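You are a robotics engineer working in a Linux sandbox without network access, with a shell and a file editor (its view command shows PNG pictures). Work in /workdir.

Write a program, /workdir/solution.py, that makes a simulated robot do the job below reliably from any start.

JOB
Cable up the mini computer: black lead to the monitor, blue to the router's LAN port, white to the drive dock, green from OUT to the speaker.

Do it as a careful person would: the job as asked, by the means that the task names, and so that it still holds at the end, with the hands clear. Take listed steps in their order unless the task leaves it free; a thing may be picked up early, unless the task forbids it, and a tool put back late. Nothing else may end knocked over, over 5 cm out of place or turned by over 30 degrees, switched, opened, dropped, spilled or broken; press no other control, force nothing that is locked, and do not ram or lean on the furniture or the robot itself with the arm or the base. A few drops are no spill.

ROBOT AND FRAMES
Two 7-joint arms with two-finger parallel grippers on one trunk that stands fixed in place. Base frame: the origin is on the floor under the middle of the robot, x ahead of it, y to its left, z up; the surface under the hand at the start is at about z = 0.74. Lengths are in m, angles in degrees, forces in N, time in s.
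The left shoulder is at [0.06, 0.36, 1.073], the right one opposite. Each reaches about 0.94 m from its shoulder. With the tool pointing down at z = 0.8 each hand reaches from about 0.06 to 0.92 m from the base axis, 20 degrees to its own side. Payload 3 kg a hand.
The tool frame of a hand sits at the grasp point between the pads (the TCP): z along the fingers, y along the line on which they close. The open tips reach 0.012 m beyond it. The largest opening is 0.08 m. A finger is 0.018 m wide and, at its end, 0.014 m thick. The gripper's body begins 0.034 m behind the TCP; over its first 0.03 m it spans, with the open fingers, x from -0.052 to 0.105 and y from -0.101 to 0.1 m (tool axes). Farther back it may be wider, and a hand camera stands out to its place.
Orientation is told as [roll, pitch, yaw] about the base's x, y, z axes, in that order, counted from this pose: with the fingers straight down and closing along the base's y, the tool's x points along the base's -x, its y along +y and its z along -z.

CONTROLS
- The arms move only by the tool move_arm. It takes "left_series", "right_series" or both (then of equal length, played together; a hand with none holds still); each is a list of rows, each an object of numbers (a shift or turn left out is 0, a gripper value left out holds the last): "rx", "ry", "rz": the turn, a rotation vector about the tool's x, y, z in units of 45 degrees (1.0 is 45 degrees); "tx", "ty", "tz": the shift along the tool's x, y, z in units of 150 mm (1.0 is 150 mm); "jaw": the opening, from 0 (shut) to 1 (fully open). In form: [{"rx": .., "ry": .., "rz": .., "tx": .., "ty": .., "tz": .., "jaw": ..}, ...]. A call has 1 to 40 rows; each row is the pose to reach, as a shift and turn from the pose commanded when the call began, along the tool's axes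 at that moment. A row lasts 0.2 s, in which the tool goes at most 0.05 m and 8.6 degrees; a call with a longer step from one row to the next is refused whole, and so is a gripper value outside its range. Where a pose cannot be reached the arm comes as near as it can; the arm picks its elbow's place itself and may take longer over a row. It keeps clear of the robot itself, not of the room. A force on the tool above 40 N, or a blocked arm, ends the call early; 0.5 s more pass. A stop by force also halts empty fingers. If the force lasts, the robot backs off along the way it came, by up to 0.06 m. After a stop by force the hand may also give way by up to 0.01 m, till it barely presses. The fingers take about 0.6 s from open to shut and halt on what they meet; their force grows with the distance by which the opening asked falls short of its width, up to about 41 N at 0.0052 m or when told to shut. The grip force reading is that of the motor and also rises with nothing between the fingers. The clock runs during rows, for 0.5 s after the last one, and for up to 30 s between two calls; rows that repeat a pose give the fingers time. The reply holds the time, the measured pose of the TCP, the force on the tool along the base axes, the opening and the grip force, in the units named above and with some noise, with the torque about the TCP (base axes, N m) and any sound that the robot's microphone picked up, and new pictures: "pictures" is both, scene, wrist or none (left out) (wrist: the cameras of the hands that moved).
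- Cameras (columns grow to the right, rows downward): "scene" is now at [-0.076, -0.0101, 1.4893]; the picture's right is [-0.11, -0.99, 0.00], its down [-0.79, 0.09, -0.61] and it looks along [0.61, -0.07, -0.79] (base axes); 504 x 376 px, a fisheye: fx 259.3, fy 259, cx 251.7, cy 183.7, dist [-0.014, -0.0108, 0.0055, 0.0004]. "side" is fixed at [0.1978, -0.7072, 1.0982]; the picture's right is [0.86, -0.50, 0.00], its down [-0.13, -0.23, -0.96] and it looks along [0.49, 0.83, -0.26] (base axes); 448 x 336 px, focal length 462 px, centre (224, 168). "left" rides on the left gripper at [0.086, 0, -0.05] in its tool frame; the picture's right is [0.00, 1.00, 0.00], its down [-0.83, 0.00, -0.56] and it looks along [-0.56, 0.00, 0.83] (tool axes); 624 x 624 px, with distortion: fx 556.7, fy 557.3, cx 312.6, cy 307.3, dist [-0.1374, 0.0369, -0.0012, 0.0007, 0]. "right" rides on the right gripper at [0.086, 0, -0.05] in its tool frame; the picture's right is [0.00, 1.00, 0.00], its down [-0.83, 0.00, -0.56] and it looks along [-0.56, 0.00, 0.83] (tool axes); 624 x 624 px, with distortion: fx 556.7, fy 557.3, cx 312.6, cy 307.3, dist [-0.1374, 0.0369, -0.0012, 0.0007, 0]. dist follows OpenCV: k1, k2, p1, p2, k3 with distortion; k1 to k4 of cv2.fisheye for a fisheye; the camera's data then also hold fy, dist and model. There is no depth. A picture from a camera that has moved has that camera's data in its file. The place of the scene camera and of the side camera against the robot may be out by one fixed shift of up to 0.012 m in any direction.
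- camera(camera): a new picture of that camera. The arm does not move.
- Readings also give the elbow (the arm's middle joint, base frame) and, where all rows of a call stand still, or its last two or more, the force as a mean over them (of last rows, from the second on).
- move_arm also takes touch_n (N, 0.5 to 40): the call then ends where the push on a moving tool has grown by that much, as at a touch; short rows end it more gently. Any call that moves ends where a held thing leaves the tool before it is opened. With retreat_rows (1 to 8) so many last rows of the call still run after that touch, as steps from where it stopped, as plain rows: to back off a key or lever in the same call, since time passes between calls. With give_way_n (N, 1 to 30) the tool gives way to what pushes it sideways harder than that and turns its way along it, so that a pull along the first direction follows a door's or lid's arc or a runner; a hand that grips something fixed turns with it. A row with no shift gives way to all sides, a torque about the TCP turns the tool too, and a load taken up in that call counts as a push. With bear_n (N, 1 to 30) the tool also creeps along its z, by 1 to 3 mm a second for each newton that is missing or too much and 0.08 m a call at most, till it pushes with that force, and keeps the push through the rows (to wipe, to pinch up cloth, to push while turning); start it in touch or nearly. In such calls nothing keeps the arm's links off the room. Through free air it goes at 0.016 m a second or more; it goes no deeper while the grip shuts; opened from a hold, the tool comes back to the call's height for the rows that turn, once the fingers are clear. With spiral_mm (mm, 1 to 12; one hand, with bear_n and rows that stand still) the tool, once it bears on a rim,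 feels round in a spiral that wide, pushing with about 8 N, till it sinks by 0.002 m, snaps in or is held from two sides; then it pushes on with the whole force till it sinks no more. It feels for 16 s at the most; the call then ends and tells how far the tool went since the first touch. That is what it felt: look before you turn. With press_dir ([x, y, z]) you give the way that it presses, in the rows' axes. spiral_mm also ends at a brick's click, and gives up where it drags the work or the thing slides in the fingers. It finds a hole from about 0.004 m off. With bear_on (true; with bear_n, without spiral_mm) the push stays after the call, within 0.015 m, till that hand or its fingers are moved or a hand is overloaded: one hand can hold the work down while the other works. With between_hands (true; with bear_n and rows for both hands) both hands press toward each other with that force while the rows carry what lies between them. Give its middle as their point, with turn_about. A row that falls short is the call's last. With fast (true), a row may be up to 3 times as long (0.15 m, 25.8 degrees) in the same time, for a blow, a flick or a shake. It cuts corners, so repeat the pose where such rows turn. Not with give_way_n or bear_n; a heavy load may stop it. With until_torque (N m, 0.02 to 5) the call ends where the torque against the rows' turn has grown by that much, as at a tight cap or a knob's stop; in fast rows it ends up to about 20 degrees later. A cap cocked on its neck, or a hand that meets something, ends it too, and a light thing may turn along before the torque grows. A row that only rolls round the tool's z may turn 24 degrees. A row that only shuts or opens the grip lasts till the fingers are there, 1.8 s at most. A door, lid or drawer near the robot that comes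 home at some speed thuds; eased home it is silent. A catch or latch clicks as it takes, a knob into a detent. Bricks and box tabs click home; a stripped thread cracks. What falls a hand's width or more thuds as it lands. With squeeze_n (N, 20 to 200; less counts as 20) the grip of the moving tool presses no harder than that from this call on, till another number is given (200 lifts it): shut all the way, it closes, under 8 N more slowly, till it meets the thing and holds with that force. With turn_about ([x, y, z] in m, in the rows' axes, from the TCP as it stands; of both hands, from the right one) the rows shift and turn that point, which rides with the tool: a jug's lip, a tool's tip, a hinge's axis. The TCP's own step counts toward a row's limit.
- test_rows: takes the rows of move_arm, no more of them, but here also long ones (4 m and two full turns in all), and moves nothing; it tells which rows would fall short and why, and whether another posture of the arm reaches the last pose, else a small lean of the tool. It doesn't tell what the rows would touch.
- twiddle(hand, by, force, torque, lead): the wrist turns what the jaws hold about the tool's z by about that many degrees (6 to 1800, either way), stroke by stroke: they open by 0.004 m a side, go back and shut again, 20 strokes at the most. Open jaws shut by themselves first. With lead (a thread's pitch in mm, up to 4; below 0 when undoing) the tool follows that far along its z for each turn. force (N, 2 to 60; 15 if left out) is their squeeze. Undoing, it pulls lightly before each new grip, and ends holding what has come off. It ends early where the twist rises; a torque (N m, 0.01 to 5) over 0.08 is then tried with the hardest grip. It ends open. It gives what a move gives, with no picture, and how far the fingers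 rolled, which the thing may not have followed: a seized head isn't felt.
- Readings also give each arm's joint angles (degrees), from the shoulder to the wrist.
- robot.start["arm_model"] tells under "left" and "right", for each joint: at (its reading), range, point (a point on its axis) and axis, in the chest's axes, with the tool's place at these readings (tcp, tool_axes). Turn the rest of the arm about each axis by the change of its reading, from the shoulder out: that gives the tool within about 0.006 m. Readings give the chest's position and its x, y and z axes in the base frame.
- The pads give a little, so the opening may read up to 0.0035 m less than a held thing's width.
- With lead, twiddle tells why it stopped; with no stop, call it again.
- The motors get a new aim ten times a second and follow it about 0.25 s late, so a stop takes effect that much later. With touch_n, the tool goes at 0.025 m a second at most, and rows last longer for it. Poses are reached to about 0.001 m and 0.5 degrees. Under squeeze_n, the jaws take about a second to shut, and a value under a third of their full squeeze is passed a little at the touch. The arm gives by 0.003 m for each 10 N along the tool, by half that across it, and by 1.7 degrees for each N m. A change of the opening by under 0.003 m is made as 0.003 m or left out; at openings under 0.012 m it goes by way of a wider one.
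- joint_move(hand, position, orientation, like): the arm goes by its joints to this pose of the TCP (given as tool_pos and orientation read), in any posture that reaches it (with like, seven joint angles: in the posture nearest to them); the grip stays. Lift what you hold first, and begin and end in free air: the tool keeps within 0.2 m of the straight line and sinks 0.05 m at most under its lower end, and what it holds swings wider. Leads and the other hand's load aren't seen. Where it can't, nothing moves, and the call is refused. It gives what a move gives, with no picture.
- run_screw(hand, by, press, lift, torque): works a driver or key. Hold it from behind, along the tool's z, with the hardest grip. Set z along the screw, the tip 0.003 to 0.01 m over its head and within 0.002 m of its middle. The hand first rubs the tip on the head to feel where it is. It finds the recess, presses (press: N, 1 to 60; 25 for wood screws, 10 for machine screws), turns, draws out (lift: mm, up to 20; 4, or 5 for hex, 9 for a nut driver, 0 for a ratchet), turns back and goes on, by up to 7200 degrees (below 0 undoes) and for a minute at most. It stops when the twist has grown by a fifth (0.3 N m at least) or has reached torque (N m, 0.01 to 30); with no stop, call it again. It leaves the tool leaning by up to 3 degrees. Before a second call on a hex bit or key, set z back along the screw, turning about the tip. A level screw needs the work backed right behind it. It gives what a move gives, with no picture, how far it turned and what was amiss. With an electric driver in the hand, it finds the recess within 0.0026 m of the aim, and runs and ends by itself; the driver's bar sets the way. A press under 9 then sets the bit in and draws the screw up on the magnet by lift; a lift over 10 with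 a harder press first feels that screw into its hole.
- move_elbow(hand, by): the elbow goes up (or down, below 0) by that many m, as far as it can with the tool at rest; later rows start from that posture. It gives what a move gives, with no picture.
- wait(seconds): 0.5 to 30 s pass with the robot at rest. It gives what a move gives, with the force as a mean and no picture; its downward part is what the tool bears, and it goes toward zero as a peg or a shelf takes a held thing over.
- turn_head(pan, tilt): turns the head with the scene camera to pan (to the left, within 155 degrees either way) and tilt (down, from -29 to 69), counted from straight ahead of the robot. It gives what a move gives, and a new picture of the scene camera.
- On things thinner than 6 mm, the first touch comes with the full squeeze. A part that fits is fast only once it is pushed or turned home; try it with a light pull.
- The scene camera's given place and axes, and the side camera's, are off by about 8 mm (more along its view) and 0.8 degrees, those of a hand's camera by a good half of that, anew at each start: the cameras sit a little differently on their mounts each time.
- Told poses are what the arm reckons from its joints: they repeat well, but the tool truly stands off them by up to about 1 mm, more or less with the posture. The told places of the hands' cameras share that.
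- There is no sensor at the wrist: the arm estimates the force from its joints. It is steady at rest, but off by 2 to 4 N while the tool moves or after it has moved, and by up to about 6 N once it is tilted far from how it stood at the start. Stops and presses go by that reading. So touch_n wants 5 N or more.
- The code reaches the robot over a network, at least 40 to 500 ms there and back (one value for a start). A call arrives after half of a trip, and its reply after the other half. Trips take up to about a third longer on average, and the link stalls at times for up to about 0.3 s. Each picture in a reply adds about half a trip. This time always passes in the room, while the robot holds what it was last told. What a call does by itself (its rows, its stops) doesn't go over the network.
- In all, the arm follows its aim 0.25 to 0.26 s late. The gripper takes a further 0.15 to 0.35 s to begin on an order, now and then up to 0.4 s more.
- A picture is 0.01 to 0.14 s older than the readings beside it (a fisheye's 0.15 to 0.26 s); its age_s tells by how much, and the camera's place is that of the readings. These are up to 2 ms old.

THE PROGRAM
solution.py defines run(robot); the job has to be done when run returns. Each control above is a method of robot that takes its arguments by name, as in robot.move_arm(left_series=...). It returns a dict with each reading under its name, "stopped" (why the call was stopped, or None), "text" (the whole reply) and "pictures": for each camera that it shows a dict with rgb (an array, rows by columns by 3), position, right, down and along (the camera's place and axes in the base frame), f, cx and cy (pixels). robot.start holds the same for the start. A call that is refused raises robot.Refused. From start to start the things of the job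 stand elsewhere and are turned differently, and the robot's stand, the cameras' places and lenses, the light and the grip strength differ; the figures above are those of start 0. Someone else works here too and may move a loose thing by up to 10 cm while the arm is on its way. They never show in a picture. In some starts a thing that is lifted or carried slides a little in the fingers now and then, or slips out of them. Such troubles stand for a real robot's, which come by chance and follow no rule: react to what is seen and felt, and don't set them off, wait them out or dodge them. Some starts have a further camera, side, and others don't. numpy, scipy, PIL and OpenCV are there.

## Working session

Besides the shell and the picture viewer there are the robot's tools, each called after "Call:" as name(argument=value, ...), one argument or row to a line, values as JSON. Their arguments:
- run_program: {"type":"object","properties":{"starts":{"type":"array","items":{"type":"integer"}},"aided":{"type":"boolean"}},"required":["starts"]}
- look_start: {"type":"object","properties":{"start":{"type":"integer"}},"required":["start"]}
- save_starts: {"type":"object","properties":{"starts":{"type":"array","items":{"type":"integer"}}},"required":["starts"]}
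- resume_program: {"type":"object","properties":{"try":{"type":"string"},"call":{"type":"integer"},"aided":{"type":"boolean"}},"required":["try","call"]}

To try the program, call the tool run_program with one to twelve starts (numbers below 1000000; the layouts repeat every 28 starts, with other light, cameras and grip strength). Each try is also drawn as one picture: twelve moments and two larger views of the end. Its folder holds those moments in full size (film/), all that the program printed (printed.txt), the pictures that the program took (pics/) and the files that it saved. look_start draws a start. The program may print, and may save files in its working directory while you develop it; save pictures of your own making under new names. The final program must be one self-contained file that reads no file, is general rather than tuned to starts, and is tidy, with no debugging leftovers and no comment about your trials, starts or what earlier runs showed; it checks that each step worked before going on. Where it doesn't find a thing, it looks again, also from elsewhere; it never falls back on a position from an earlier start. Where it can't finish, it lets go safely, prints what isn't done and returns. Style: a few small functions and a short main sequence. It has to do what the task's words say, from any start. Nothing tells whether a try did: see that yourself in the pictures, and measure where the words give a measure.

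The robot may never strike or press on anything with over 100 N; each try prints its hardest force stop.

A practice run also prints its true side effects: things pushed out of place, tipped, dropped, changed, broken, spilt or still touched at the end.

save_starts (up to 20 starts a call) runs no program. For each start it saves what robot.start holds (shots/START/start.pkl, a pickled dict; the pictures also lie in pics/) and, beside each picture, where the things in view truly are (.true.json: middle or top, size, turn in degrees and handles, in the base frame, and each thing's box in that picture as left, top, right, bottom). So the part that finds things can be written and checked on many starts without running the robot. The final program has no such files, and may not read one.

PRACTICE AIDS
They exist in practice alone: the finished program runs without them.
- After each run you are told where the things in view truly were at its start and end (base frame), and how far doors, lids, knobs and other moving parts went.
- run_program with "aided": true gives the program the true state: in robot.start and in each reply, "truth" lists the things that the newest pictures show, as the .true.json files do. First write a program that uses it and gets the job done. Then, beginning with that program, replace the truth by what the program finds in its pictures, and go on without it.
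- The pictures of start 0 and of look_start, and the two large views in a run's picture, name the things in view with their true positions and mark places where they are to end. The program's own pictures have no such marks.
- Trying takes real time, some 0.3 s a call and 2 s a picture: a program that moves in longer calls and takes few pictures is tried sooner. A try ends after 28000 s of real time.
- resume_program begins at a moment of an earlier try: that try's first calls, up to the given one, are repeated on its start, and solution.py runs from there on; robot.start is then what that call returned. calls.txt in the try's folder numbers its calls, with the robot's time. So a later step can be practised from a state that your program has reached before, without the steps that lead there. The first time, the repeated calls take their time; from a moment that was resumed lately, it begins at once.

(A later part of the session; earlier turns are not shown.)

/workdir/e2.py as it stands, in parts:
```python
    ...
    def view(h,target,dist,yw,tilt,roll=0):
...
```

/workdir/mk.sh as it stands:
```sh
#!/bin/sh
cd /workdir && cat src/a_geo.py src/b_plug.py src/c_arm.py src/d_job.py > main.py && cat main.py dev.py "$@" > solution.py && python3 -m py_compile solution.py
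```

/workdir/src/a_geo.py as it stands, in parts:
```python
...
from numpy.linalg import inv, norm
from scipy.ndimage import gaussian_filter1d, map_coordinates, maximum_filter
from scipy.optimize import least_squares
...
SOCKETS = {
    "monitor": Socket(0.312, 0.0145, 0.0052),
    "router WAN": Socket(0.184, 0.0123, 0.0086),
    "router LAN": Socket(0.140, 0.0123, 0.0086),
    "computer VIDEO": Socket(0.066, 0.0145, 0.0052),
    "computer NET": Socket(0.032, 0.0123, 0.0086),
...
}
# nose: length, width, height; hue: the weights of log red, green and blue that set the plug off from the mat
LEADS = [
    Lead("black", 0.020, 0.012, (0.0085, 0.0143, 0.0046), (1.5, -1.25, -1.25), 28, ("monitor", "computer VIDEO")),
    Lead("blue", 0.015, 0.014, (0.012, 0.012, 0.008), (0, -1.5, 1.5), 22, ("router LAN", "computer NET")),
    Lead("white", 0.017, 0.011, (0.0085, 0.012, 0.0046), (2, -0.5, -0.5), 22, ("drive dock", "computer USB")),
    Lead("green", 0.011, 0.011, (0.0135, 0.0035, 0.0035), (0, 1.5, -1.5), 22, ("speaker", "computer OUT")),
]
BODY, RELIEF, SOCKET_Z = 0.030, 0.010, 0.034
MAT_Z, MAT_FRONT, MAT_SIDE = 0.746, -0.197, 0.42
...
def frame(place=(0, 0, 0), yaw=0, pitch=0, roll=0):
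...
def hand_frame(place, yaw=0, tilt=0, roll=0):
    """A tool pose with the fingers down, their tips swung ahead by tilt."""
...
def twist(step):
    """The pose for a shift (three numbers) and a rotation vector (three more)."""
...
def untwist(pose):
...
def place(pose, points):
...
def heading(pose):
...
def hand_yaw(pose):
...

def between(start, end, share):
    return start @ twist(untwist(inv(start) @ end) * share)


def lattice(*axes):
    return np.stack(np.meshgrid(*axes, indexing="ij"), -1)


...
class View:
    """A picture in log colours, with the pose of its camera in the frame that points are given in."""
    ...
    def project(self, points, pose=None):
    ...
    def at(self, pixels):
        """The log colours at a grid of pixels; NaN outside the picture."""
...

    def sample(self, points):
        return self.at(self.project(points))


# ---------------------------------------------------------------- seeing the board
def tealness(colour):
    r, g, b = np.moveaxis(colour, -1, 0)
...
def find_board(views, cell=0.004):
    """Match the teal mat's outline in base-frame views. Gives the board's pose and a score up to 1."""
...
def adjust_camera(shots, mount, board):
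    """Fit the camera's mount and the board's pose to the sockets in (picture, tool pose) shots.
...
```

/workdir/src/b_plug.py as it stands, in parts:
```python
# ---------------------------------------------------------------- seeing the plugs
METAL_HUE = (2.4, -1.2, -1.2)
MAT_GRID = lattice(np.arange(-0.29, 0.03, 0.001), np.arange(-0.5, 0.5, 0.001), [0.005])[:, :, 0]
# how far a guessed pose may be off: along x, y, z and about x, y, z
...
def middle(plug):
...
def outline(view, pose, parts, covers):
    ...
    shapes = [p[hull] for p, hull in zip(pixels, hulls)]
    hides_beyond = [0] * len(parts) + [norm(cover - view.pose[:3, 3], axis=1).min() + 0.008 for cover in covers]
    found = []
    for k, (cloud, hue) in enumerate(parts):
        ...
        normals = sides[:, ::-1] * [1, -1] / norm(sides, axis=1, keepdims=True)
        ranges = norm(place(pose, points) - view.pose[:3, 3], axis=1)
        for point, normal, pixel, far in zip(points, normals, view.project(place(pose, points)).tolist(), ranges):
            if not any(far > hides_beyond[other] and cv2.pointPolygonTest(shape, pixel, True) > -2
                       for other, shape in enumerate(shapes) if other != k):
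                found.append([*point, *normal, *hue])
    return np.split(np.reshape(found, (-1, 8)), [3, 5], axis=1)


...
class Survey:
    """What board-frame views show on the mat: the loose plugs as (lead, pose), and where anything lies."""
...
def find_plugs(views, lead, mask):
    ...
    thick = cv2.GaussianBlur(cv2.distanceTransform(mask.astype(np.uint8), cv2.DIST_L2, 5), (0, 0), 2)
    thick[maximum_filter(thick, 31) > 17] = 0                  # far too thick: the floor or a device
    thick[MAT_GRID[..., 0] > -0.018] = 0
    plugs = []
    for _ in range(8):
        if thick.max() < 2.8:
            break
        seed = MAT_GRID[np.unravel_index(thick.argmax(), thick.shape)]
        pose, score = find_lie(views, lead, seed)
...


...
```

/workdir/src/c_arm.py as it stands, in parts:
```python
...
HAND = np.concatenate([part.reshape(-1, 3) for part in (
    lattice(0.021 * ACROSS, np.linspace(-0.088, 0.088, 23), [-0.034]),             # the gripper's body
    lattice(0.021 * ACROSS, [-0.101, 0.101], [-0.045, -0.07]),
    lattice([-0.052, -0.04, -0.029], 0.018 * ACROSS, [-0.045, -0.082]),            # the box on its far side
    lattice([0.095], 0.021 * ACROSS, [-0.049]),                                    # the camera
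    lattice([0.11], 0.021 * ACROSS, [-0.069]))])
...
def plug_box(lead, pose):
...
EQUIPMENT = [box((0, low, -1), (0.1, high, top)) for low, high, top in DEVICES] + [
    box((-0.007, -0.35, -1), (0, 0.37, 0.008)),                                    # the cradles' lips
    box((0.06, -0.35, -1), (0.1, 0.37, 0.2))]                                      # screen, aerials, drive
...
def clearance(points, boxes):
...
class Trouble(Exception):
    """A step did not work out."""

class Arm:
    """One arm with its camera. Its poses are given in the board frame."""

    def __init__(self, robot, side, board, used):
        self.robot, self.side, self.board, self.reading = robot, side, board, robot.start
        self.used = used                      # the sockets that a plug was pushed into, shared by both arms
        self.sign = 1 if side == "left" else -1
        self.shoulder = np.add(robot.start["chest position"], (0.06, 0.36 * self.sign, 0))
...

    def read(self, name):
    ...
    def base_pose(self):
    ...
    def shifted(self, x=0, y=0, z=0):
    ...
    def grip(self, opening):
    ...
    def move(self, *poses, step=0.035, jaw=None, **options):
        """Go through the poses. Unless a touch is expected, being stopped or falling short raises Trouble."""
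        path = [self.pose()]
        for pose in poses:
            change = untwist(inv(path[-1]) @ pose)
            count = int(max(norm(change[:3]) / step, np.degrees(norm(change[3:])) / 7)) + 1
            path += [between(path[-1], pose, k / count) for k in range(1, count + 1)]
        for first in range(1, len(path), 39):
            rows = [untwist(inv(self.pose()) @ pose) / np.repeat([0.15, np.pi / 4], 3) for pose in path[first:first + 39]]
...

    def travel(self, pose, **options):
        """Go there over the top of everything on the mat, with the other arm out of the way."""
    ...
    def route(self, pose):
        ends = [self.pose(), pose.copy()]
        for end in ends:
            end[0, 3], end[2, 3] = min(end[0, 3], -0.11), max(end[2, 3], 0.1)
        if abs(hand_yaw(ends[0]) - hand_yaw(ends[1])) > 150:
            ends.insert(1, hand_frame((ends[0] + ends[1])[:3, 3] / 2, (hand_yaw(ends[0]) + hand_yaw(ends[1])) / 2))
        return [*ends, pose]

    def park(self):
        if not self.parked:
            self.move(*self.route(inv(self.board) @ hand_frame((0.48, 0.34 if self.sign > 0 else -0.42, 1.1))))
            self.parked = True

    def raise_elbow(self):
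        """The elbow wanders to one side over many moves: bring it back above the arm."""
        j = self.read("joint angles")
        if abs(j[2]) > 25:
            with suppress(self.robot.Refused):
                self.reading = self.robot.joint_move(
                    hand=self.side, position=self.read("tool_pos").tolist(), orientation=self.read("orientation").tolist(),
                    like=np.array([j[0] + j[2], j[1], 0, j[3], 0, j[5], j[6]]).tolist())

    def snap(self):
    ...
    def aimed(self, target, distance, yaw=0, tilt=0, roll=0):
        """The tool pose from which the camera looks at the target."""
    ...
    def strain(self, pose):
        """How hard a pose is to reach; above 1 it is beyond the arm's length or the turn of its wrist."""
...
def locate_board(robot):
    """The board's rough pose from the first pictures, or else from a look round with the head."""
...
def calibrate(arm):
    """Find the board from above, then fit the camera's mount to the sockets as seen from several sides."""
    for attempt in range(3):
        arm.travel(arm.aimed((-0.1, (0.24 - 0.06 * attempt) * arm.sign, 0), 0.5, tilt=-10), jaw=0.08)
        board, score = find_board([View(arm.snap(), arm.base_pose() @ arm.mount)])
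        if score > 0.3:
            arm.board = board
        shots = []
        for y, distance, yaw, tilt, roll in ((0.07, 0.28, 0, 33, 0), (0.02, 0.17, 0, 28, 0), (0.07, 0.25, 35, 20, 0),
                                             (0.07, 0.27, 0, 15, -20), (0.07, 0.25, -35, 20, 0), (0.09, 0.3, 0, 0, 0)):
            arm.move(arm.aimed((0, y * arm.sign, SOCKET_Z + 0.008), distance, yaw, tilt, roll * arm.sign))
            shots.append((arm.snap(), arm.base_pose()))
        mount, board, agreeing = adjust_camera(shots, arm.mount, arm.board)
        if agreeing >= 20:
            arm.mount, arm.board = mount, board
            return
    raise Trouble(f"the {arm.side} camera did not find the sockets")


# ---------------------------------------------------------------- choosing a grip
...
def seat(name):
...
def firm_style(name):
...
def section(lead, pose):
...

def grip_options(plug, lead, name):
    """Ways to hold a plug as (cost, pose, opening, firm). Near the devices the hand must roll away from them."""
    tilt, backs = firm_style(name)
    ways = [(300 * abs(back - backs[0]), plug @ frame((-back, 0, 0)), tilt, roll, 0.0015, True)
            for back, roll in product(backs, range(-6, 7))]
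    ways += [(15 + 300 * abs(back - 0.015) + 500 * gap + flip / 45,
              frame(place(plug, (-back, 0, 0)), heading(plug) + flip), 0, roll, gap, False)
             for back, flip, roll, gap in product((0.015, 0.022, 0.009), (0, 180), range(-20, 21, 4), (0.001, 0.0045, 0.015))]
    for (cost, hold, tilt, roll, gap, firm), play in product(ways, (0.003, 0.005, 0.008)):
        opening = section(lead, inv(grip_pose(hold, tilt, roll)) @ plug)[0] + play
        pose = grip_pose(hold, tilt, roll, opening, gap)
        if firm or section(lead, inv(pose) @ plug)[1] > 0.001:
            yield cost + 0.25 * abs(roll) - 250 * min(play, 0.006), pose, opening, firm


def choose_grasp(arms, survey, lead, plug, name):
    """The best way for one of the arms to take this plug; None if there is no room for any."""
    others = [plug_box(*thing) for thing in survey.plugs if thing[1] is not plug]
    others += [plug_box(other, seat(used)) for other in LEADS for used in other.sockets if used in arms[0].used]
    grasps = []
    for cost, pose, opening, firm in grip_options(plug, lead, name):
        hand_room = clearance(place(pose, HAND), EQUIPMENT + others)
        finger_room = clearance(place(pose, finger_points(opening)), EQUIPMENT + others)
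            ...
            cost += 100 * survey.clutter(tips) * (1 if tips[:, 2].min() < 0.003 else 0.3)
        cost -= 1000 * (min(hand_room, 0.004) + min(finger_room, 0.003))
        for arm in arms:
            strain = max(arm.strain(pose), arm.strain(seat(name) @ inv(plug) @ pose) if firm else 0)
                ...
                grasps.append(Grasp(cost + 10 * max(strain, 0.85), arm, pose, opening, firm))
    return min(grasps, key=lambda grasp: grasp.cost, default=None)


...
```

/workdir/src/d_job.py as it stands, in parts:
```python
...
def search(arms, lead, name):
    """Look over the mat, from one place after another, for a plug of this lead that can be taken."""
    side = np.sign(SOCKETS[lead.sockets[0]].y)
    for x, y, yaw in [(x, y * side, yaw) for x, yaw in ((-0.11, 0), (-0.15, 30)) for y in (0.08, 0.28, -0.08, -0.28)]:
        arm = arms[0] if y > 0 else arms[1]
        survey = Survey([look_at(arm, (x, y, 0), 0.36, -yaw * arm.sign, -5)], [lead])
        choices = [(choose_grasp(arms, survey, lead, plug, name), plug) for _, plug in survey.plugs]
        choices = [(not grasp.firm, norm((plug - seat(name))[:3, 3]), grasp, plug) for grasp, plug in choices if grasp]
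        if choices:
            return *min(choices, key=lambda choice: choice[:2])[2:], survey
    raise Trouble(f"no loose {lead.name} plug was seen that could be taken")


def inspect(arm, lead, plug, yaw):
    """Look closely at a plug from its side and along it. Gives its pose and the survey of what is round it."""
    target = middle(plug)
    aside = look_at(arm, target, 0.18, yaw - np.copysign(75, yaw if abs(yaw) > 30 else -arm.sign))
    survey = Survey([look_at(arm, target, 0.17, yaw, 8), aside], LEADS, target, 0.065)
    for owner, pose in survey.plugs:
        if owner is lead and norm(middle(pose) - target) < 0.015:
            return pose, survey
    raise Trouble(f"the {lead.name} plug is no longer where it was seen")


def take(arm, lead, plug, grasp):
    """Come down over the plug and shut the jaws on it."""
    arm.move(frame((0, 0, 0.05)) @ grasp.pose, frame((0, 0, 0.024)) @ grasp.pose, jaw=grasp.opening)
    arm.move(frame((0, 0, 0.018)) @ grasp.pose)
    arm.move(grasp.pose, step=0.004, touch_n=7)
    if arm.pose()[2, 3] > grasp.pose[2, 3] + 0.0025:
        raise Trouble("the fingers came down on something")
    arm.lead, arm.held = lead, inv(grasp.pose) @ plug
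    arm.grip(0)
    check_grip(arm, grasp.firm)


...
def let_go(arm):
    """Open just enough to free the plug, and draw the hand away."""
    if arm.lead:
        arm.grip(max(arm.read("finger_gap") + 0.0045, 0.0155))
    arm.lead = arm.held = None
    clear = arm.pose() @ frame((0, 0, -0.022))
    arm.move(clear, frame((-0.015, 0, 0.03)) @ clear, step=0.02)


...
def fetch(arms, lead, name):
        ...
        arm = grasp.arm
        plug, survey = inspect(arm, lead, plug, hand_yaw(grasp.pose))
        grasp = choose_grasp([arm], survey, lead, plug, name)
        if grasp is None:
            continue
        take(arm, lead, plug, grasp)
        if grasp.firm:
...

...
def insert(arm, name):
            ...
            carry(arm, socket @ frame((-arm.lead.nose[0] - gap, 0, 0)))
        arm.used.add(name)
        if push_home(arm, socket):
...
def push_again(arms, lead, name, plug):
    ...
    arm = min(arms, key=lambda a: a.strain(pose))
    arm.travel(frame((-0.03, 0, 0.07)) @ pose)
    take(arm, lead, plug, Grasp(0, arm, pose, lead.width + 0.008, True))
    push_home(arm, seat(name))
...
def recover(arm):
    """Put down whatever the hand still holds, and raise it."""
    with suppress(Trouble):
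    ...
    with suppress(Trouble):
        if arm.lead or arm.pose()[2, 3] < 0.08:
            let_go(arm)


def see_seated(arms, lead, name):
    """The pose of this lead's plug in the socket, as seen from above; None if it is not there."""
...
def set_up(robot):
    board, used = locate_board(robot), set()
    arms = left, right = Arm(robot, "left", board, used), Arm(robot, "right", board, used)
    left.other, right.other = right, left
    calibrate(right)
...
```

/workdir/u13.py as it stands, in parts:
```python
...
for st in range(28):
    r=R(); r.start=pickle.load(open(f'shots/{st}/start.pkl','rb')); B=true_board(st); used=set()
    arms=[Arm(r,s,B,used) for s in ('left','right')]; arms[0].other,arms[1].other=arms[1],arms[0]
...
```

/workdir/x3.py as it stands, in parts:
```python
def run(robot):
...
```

View /workdir/v/a.png

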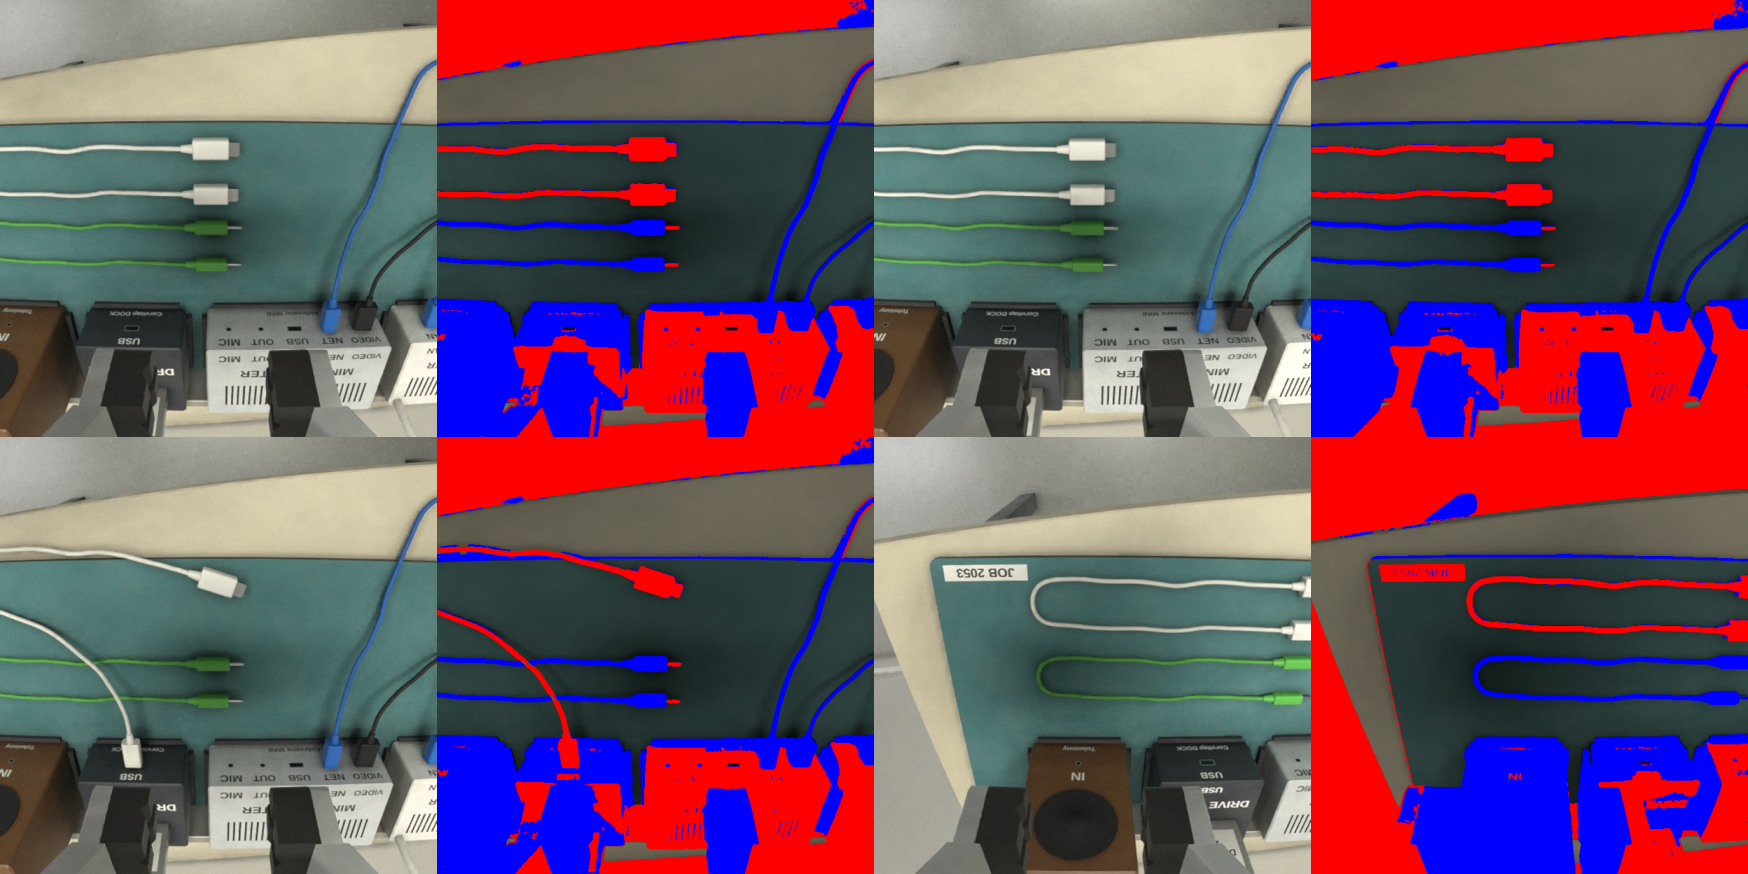

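```bash
cd /workdir && cp -r src old/src_014 && python3 - <<'E'
def sub(p,*pairs):
    s=open(p).read()
    for a,b in pairs:
        assert s.count(a)==1,(p,a,s.count(a))
        s=s.replace(a,b)
    open(p,'w').write(s)
sub('src/a_geo.py',
('''def lattice(*axes):''','''def steps(poses, length=0.035):
    """The way through these poses, cut into steps that the arm can do in one row each."""
    path = [poses[0]]
    for start, end in zip(poses, poses[1:]):
        change = untwist(inv(start) @ end)
        count = int(max(norm(change[:3]) / length, np.degrees(norm(change[3:])) / 7)) + 1
        path += [start @ twist(change * k / count) for k in range(1, count + 1)]
    return path


def on_mat(points):
    return (points[..., 0] > MAT_FRONT) & (abs(points[..., 1]) < MAT_SIDE)


def lattice(*axes):'''),
('''def between(start, end, share):
    return start @ twist(untwist(inv(start) @ end) * share)


''',''),
('''# nose: length''','''WHITE_HUE, METAL_HUE = (2, -0.5, -0.5), (2.4, -1.2, -1.2)
# nose: length'''),
('(0.0085, 0.012, 0.0046), (2, -0.5, -0.5), 22','(0.0085, 0.012, 0.0046), WHITE_HUE, 22'),
('''    def sample(self, points):
        return self.at(self.project(points))
''','''    def sample(self, points):
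        return self.at(self.project(points))

    def covers(self, points):
        return not np.isnan(self.sample(points[None])).any()
'''))
sub('src/b_plug.py',
('''METAL_HUE = (2.4, -1.2, -1.2)
''','''HUE_ON_TABLE = dict.fromkeys((WHITE_HUE, METAL_HUE), (-2.5, 0, 2.5))      # against beige instead of teal
'''),
('''        ranges = norm(place(pose, points) - view.pose[:3, 3], axis=1)
        for point, normal, pixel, far in zip(points, normals, view.project(place(pose, points)).tolist(), ranges):
            if not any(far > hides_beyond[other] and cv2.pointPolygonTest(shape, pixel, True) > -2
                       for other, shape in enumerate(shapes) if other != k):
                found.append([*point, *normal, *hue])
''','''        rays = place(pose, points) - eye
        for point, normal, pixel, far, teal in zip(points, normals, view.project(eye + rays).tolist(), norm(rays, axis=1),
                                                   on_mat(eye - rays * eye[2] / rays[:, 2:])):
            if not any(far > hides_beyond[other] and cv2.pointPolygonTest(shape, pixel, True) > -2
                       for other, shape in enumerate(shapes) if other != k):
                found.append([*point, *normal, *(hue if teal else HUE_ON_TABLE.get(hue, hue))])
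'''),
('''    hides_beyond = [0] * len(parts) + [norm(cover - view.pose[:3, 3], axis=1).min() + 0.008 for cover in covers]
''','''    eye = view.pose[:3, 3]
    hides_beyond = [0] * len(parts) + [norm(cover - eye, axis=1).min() + 0.008 for cover in covers]
'''),
('''    thick[maximum_filter(thick, 31) > 17] = 0                  # far too thick: the floor or a device
    thick[MAT_GRID[..., 0] > -0.018] = 0
    plugs = []
    for _ in range(8):
        if thick.max() < 2.8:
            break
''','''    thick[(thick < 2.8) | (MAT_GRID[..., 0] > -0.012)] = 0
    _, blobs, sizes, _ = cv2.connectedComponentsWithStats((thick > 0).astype(np.uint8))
    thick[sizes[blobs, cv2.CC_STAT_AREA] > 2500] = 0           # far too large: the floor or a device
    thick[np.isin(blobs, np.r_[blobs[0], blobs[:, 0], blobs[:, -1]])] = 0
    thick[~on_mat(MAT_GRID)] /= 4                              # tried last
    plugs = []
    for _ in range(10):
        if not thick.any():
            break
'''))
sub('src/a_geo.py',('gaussian_filter1d, map_coordinates, maximum_filter','gaussian_filter1d, map_coordinates'))
sub('src/c_arm.py',
('''class Arm:
''','''class Notes:
    """What both arms have found out so far."""

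    def __init__(self):
        self.used = set()                     # the sockets that a plug was pushed into
        self.doubted = []                     # places where a plug seemed to lie but could not be taken
        self.tried = []                       # places where the fingers were sent to take a plug
        self.left_at = None                   # where a loose plug last left the fingers


def count_near(places, point, within):
    return sum(norm(point - other) < within for other in places)


class Arm:
'''),
('''    def __init__(self, robot, side, board, used):
        self.robot, self.side, self.board, self.reading = robot, side, board, robot.start
        self.used = used                      # the sockets that a plug was pushed into, shared by both arms
''','''    def __init__(self, robot, side, board, notes):
        self.robot, self.side, self.board, self.notes, self.reading = robot, side, board, notes, robot.start
'''),
('''        path = [self.pose()]
        for pose in poses:
            change = untwist(inv(path[-1]) @ pose)
            count = int(max(norm(change[:3]) / step, np.degrees(norm(change[3:])) / 7)) + 1
            path += [between(path[-1], pose, k / count) for k in range(1, count + 1)]
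''','''        path = steps([self.pose(), *poses], step)
'''),
('''        ends = [self.pose(), pose.copy()]
        for end in ends:
            end[0, 3], end[2, 3] = min(end[0, 3], -0.11), max(end[2, 3], 0.1)
        if abs(hand_yaw(ends[0]) - hand_yaw(ends[1])) > 150:
            ends.insert(1, hand_frame((ends[0] + ends[1])[:3, 3] / 2, (hand_yaw(ends[0]) + hand_yaw(ends[1])) / 2))
        return [*ends, pose]

    def park(self):
        if not self.parked:
            self.move(*self.route(inv(self.board) @ hand_frame((0.48, 0.34 if self.sign > 0 else -0.42, 1.1))))
            self.parked = True

    def raise_elbow(self):
        """The elbow wanders to one side over many moves: bring it back above the arm."""
        j = self.read("joint angles")
        if abs(j[2]) > 25:
            with suppress(self.robot.Refused):
                self.reading = self.robot.joint_move(
                    hand=self.side, position=self.read("tool_pos").tolist(), orientation=self.read("orientation").tolist(),
                    like=np.array([j[0] + j[2], j[1], 0, j[3], 0, j[5], j[6]]).tolist())
''','''        """The poses to pass on the way: high enough for the hand to turn, and never the way round that winds the wrist."""
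        for height in (0.1, 0.13, 0.16, 0.2):
            ends = [self.pose(), pose.copy()]
            for end in ends:
                end[0, 3], end[2, 3] = min(end[0, 3], -0.11), max(end[2, 3], height)
            yaws = [hand_yaw(end) for end in ends]
            if np.ptp(yaws) > 150:
                ends.insert(1, hand_frame(sum(ends)[:3, 3] / 2, np.mean(yaws)))
            if min(clearance(place(passed, HAND), EQUIPMENT) for passed in steps(ends)) > 0.012:
                break
        return [*ends, pose]

    def swing(self, position, orientation, like):
        with suppress(self.robot.Refused):
            self.reading = self.robot.joint_move(hand=self.side, position=np.array(position).tolist(),
                                                 orientation=np.array(orientation).tolist(), like=np.array(like).tolist())

    def park(self):
        """Wait at the side. An arm that has wound itself up gets there by its joints."""
        if self.parked:
            return
        position = (0.48, 0.34 if self.sign > 0 else -0.42, 1.1)
        try:
            self.move(*self.route(inv(self.board) @ hand_frame(position)))
        except Trouble:
            with suppress(Trouble):
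                self.move(self.shifted(x=-0.03, z=max(0.3 - self.pose()[2, 3], 0)))
            if self.pose()[2, 3] > 0.2:
                self.swing(position, (0, 0, 0), self.robot.start[f"{self.side}_joint angles"])
            self.move(*self.route(inv(self.board) @ hand_frame(position)))
        self.parked = True

    def raise_elbow(self):
        """The elbow wanders to one side over many moves: bring it back above the arm."""
        j = self.read("joint angles")
        if abs(j[2]) > 25:
            self.swing(self.read("tool_pos"), self.read("orientation"), (j[0] + j[2], j[1], 0, j[3], 0, j[5], j[6]))
'''),
('''    for attempt in range(3):
        arm.travel(arm.aimed((-0.1, (0.24 - 0.06 * attempt) * arm.sign, 0), 0.5, tilt=-10), jaw=0.08)
        board, score = find_board([View(arm.snap(), arm.base_pose() @ arm.mount)])
        if score > 0.3:
            arm.board = board
        shots = []
        for y, distance, yaw, tilt, roll in ((0.07, 0.28, 0, 33, 0), (0.02, 0.17, 0, 28, 0), (0.07, 0.25, 35, 20, 0),
                                             (0.07, 0.27, 0, 15, -20), (0.07, 0.25, -35, 20, 0), (0.09, 0.3, 0, 0, 0)):
            arm.move(arm.aimed((0, y * arm.sign, SOCKET_Z + 0.008), distance, yaw, tilt, roll * arm.sign))
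            shots.append((arm.snap(), arm.base_pose()))
        mount, board, agreeing = adjust_camera(shots, arm.mount, arm.board)
        if agreeing >= 20:
            arm.mount, arm.board = mount, board
            return
''','''    for attempt in range(3):
        with suppress(Trouble):
            arm.travel(arm.aimed((-0.1, (0.24 - 0.06 * attempt) * arm.sign, 0), 0.5, tilt=-10), jaw=0.08)
        board, score = find_board([View(arm.snap(), arm.base_pose() @ arm.mount)])
        if score > 0.3:
            arm.board = board
        shots = []
        for y, distance, yaw, tilt, roll in ((0.07, 0.28, 0, 33, 0), (0.02, 0.17, 0, 28, 0), (0.07, 0.25, 35, 20, 0),
                                             (0.07, 0.27, 0, 15, -20), (0.07, 0.25, -35, 20, 0), (0.09, 0.3, 0, 0, 0)):
            with suppress(Trouble):
                arm.move(arm.aimed((0, y * arm.sign, SOCKET_Z + 0.008), distance, yaw, tilt, roll * arm.sign))
            shots.append((arm.snap(), arm.base_pose()))
        mount, board, agreeing = adjust_camera(shots, arm.mount, arm.board)
        if agreeing >= 20:
            arm.mount, arm.board = mount, board
            return
'''),
('''def grip_options(plug, lead, name):
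    """Ways to hold a plug as (cost, pose, opening, firm). Near the devices the hand must roll away from them."""
    tilt, backs = firm_style(name)
    ways = [(300 * abs(back - backs[0]), plug @ frame((-back, 0, 0)), tilt, roll, 0.0015, True)
            for back, roll in product(backs, range(-6, 7))]
    ways += [(15 + 300 * abs(back - 0.015) + 500 * gap + flip / 45,
              frame(place(plug, (-back, 0, 0)), heading(plug) + flip), 0, roll, gap, False)
             for back, flip, roll, gap in product((0.015, 0.022, 0.009), (0, 180), range(-20, 21, 4), (0.001, 0.0045, 0.015))]
    for (cost, hold, tilt, roll, gap, firm), play in product(ways, (0.003, 0.005, 0.008)):
        opening = section(lead, inv(grip_pose(hold, tilt, roll)) @ plug)[0] + play
        pose = grip_pose(hold, tilt, roll, opening, gap)
        if firm or section(lead, inv(pose) @ plug)[1] > 0.001:
            yield cost + 0.25 * abs(roll) - 250 * min(play, 0.006), pose, opening, firm


def choose_grasp(arms, survey, lead, plug, name):
    """The best way for one of the arms to take this plug; None if there is no room for any."""
    others = [plug_box(*thing) for thing in survey.plugs if thing[1] is not plug]
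    others += [plug_box(other, seat(used)) for other in LEADS for used in other.sockets if used in arms[0].used]
    grasps = []
    for cost, pose, opening, firm in grip_options(plug, lead, name):
''','''def grip_options(plug, lead, name, cramped):
    """Ways to hold a plug as (cost, pose, opening, firm). Near the devices the hand must roll away from them.

    In a cramped place it may also lean, and stand at an angle to the plug, which the jaws then turn into line."""
    tilt, backs = firm_style(name)
    ways = [(300 * abs(back - backs[0]), plug @ frame((-back, 0, 0)), tilt, roll, 0.0015, True)
            for back, roll in product(backs, range(-6, 7))]
    stances = product((0, 25, -25, 50, -50), (0, 30)) if cramped else [(0, 0)]
    for (skew, tilt), back, flip, roll, gap in product(stances, (0.015, 0.022, 0.009), (0, 180), range(-20, 21, 4),
                                                       (0.001, 0.0045, 0.015)):
        cost = 15 + 300 * abs(back - 0.015) + 500 * gap + flip / 45 + (abs(skew) + tilt) / 10
        ways.append((cost, frame(place(plug, (-back, 0, 0)), heading(plug) + flip + skew), tilt, roll, gap, False))
    for (cost, hold, tilt, roll, gap, firm), play in product(ways, (0.003, 0.005, 0.008)):
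        opening = section(lead, inv(grip_pose(hold, tilt, roll)) @ plug)[0] + play + 0.04 * abs(hold[:3, 1] @ plug[:3, 0])
        pose = grip_pose(hold, tilt, roll, opening, gap)
        if firm or section(lead, inv(pose) @ plug)[1] > 0.001:
            yield cost + 0.25 * abs(roll) - 250 * min(play, 0.006), pose, opening, firm


def choose_grasp(arms, survey, lead, plug, name, cramped=False):
    """The best way for one of the arms to take this plug; None if there is no room for any."""
    notes, grasps = arms[0].notes, []
    others = [plug_box(*thing) for thing in survey.plugs if thing[1] is not plug]
    others += [plug_box(other, seat(used)) for other in LEADS for used in other.sockets if used in notes.used]
    for cost, pose, opening, firm in grip_options(plug, lead, name, cramped):
'''),
('''        cost -= 1000 * (min(hand_room, 0.004) + min(finger_room, 0.003))
''','''        cost += 10 * count_near(notes.tried, pose[:3, 3], 0.003) - 1000 * (min(hand_room, 0.004) + min(finger_room, 0.003))
'''),
('''    return min(grasps, key=lambda grasp: grasp.cost, default=None)
''','''    if not grasps and not cramped:
        return choose_grasp(arms, survey, lead, plug, name, cramped=True)
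    return min(grasps, key=lambda grasp: grasp.cost, default=None)
'''))
sub('src/d_job.py',
('''    side = np.sign(SOCKETS[lead.sockets[0]].y)
    for x, y, yaw in [(x, y * side, yaw) for x, yaw in ((-0.11, 0), (-0.15, 30)) for y in (0.08, 0.28, -0.08, -0.28)]:
        arm = arms[0] if y > 0 else arms[1]
        survey = Survey([look_at(arm, (x, y, 0), 0.36, -yaw * arm.sign, -5)], [lead])
        choices = [(choose_grasp(arms, survey, lead, plug, name), plug) for _, plug in survey.plugs]
        choices = [(not grasp.firm, norm((plug - seat(name))[:3, 3]), grasp, plug) for grasp, plug in choices if grasp]
        if choices:
            return *min(choices, key=lambda choice: choice[:2])[2:], survey
    raise Trouble(f"no loose {lead.name} plug was seen that could be taken")


def inspect(arm, lead, plug, yaw):
    """Look closely at a plug from its side and along it. Gives its pose and the survey of what is round it."""
    target = middle(plug)
    aside = look_at(arm, target, 0.18, yaw - np.copysign(75, yaw if abs(yaw) > 30 else -arm.sign))
    survey = Survey([look_at(arm, target, 0.17, yaw, 8), aside], LEADS, target, 0.065)
    for owner, pose in survey.plugs:
        if owner is lead and norm(middle(pose) - target) < 0.015:
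            return pose, survey
    raise Trouble(f"the {lead.name} plug is no longer where it was seen")
''','''    notes, side, choices = arms[0].notes, np.sign(SOCKETS[lead.sockets[0]].y), []
    looks = [(x, y * side, yaw) for x, yaw in ((-0.11, 0), (-0.16, 30)) for y in (0.08, 0.28, -0.08, -0.28)]
    if notes.left_at is not None:
        looks.insert(0, (-0.11, np.clip(notes.left_at[1], -0.28, 0.28), 0))
    for x, y, yaw in looks:
        arm = min(arms, key=lambda a: a.strain(hand_frame((x, y, 0.2))) - 0.1 * (not a.parked))
        survey = Survey([look_at(arm, (x, y, 0), 0.36, -yaw * arm.sign, -5)], [lead])
        for _, plug in survey.plugs:
            whole = survey.views[0].covers(place(plug, lattice([-0.045, 0.018], [-0.01, 0.01], [0]).reshape(-1, 3)))
            grasp = whole and choose_grasp(arms, survey, lead, plug, name)
            if grasp:
                doubts = count_near(notes.doubted, middle(plug), 0.03)
                choices.append((doubts + 0.5 * (not grasp.firm) + norm(middle(plug) - seat(name)[:3, 3]) / 2, grasp, plug, survey))
        if any(choice[0] < 1 for choice in choices):
            break
    if not choices:
        raise Trouble(f"no loose {lead.name} plug was seen that could be taken")
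    return min(choices, key=lambda choice: choice[0])[1:]


def inspect(arm, lead, plug, yaw, name):
    """Look closely at a plug from its side and along it. Gives its pose and the way to take it."""
    target = middle(plug)
    turn = (75, 45, 100)[count_near(arm.notes.doubted, target, 0.03) % 3]
    aside = look_at(arm, target, 0.18, yaw - np.copysign(turn, yaw if abs(yaw) > 30 else -arm.sign))
    along = look_at(arm, target, 0.17, yaw, 8)
    for views in ([along, aside], [along], [aside]):
        survey = Survey(views, LEADS, target, 0.065)
        for owner, pose in survey.plugs:
            if owner is lead and norm(middle(pose) - target) < 0.015:
                grasp = choose_grasp([arm], survey, lead, pose, name)
                if grasp:
                    return pose, grasp
    arm.notes.doubted.append(target)
    raise Trouble(f"on a closer look there is no {lead.name} plug to be taken here")
'''),
('''    arm.move(frame((0, 0, 0.05)) @ grasp.pose, frame((0, 0, 0.024)) @ grasp.pose, jaw=grasp.opening)
    arm.move(frame((0, 0, 0.018)) @ grasp.pose)
''','''    arm.notes.tried.append(grasp.pose[:3, 3])
    arm.travel(frame((0, 0, 0.045)) @ grasp.pose, jaw=grasp.opening)
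    arm.move(frame((0, 0, 0.018)) @ grasp.pose, step=0.015)
'''),
('''    arm.lead, arm.held = lead, inv(grasp.pose) @ plug
''','''    held = inv(grasp.pose) @ plug
    arm.lead, arm.held = lead, frame(yaw=90 - (heading(held) + 90) % 180) @ held
'''),
('''    if arm.lead:
        arm.grip(max(arm.read("finger_gap") + 0.0045, 0.0155))
''','''    if arm.lead:
        arm.notes.left_at = arm.pose()[:3, 3]
        arm.grip(max(arm.read("finger_gap") + 0.0045, 0.0155))
'''),
('''        plug, survey = inspect(arm, lead, plug, hand_yaw(grasp.pose))
        grasp = choose_grasp([arm], survey, lead, plug, name)
        if grasp is None:
            continue
''','''        plug, grasp = inspect(arm, lead, plug, hand_yaw(grasp.pose), name)
'''),
('arm.used.add(name)','arm.notes.used.add(name)'),
('''    arm.travel(frame((-0.03, 0, 0.07)) @ pose)
''',''),
('''        if arm.lead or arm.pose()[2, 3] < 0.08:
            let_go(arm)
''','''        if arm.lead or arm.pose()[2, 3] < 0.08:
            let_go(arm)
    with suppress(Trouble):
        arm.park()
'''),
('"""Put down whatever the hand still holds, and raise it."""','"""Put down whatever the hand still holds, and take the arm away."""'),
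('''    for _ in range(8):
        try:
            plug = see_seated(arms, lead, name) if name in arms[0].used else None
''','''    notes = arms[0].notes
    notes.left_at = None
    for _ in range(8):
        try:
            plug = see_seated(arms, lead, name) if name in notes.used else None
'''),
('''    board, used = locate_board(robot), set()
    arms = left, right = Arm(robot, "left", board, used), Arm(robot, "right", board, used)
''','''    board, notes = locate_board(robot), Notes()
    arms = left, right = Arm(robot, "left", board, notes), Arm(robot, "right", board, notes)
'''))
E
sed -i 's/used=set()/used=Notes()/' u12.py u13.py; sed -i 's/, used = locate_board(robot), set()/, used = locate_board(robot), Notes()/' x3.py
./mk.sh && python3 u14.py runs/014_start1 2 150 174 203 152 && python3 u12.py
```

```text
150
   seed [-133.  -85.    5.] -> [-134.5  -84.9    5.6] [-0.  0. 90.] 1.0
   seed [-176.  -85.    5.] -> [-176.6  -84.8    5.6] [-0. -0. 90.] 1.0
[('white', [-134.5, -84.9, 5.6], [0, 0, 90]), ('white', [-176.6, -84.8, 5.6], [0, 0, 90])]
174
   seed [-134.  -85.    5.] -> [-134.7  -84.7    5.6] [-0.  0. 90.] 1.0
   seed [-176.  -89.    5.] -> [-176.7  -84.7    5.6] [-0. -0. 90.] 1.0
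[('white', [-134.7, -84.7, 5.6], [0, 0, 90]), ('white', [-176.7, -84.7, 5.6], [0, 0, 90])]
203
   seed [-179.  -84.    5.] -> [-178.9  -81.2    5.6] [ 0. -0. 72.] 1.0
[('white', [-178.9, -81.2, 5.6], [0, 0, 72])]
152
   seed [-134.  -91.    5.] -> [-134.8  -85.2    5.5] [-0.  0. 90.] 0.51
   seed [-187. -343.    5.] -> [-188.2 -351.2    8.4] [90.  0. 88.] 0.56
   seed [-187. -400.    5.] -> [-188.2 -387.2    8.4] [-90.  -0. -92.] 0.58
   seed [-177.  -98.    5.] -> [-176.9  -85.2    5.5] [ 0. -0. 90.] 0.3
   seed [-135. -103.    5.] -> [-134.8  -85.2    5.5] [-0.  0. 90.] 0.53
[('white', [-188.2, -387.2, 8.4], [-90, 0, -92]), ('white', [-188.2, -351.2, 8.4], [90, 0, 88])]
(32,) black (-58.7 84.0 5.9 | -0.0 -0.0 -90.1) -> ('left', False, 18.8, '(-61.4 84.0 18.4 | 12.0 0.0 -90.1)', np.float64(26.3)) 0.3s
      release (-112.6 9.0 19.5 | 12.0 0.0 -90.1) plug (-110.0 9.0 7.0 | 0.0 0.0 -90.1) 1.0s
(32,) black (-100.8 83.7 5.9 | 0.0 -0.0 -89.6) -> ('left', True, np.float64(5.4), '(-101.6 89.7 17.2 | 4.1 -15.0 -90.7)', np.float64(23.5)) 0.3s
(34, 32) black (-58.2 84.5 5.3 | -0.0 0.0 -89.9) -> ('left', False, np.float64(19.2), '(-60.9 84.5 18.2 | 12.0 0.0 -89.9)', np.float64(24.3)) 0.3s
      release (-112.7 9.5 19.9 | 12.0 -0.0 -89.9) plug (-110.0 9.5 7.0 | 0.0 0.0 -89.9) 1.1s
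(34, 32) black (-100.3 84.5 5.4 | -0.0 0.0 -89.8) -> ('left', True, np.float64(14.4), '(-101.4 93.7 17.6 | 5.2 -14.9 -91.1)', np.float64(23.6)) 0.3s
(155, 152) black (-116.0 70.9 9.3 | 89.5 0.8 -74.0) -> ('left', False, np.float64(32.1), '(-114.4 65.2 27.0 | 0.0 0.0 -74.0)', np.float64(17.2)) 0.5s
      release (-118.9 77.4 29.6 | 38.0 -0.6 -74.5) plug (-110.0 85.9 15.6 | 127.5 0.0 -74.0) 3.2s
(48, 46) black (-107.8 14.9 5.0 | 0.6 12.2 -61.2) -> ('left', True, np.float64(0.3), '(-109.5 17.8 14.2 | 0.5 -2.8 -61.3)', np.float64(28.0)) 0.4s
(48, 46) black (-101.6 76.5 2.2 | 4.9 -4.1 -64.4) -> ('left', False, np.float64(20.6), '(-99.1 71.1 13.0 | 0.0 0.0 -39.4)', np.float64(40.7)) 2.3s
      release (-74.9 72.0 17.3 | -2.7 5.7 -24.7) plug (-80.0 76.5 7.0 | 0.0 0.0 -49.4) 1.4s
(82,) green (-58.4 -85.0 5.5 | -0.0 -0.0 89.1) -> ('left', False, np.float64(22.9), '(-61.0 -85.0 17.8 | 12.0 0.0 -90.9)', np.float64(20.3)) 0.6s
      release (-102.5 -24.3 19.3 | 12.0 -0.0 -105.9) plug (-100.0 -25.0 7.0 | 0.0 0.0 74.1) 1.5s
(82,) green (-100.5 -84.8 5.5 | -0.0 -0.0 89.6) -> ('right', False, np.float64(19.6), '(-102.0 -84.8 15.9 | -8.0 0.0 89.6)', np.float64(14.9)) 0.3s
      release (-101.4 -114.4 17.6 | -8.0 0.0 74.6) plug (-100.0 -114.8 7.3 | 0.0 0.0 74.6) 1.4s
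(82,) green (-58.4 -85.0 5.5 | -0.0 -0.0 89.1) -> ('left', False, np.float64(22.9), '(-61.0 -85.0 17.8 | 12.0 0.0 -90.9)', np.float64(20.3)) 0.3s
      release (-102.5 -24.3 19.3 | 12.0 -0.0 -105.9) plug (-100.0 -25.0 7.0 | 0.0 0.0 74.1) 1.5s
(82,) green (-100.5 -84.8 5.5 | -0.0 -0.0 89.6) -> ('right', True, np.float64(2.9), '(-101.8 -100.1 18.2 | -5.8 -29.9 92.4)', np.float64(14.6)) 0.3s
(259, 257) blue (-175.9 84.8 6.8 | 0.0 0.0 -90.0) -> ('left', True, np.float64(0.1), '(-175.9 90.2 15.4 | 0.0 -15.0 -90.0)', np.float64(23.0)) 0.5s
(259, 257) blue (-133.3 84.6 7.1 | -0.0 0.0 -86.0) -> ('left', False, np.float64(19.7), '(-133.3 84.6 15.1 | 0.0 0.0 -61.0)', np.float64(38.9)) 3.0s
      release (-110.0 114.6 16.0 | 0.0 -0.0 -61.0) plug (-110.0 114.6 8.0 | 0.0 0.0 -86.0) 1.4s
```

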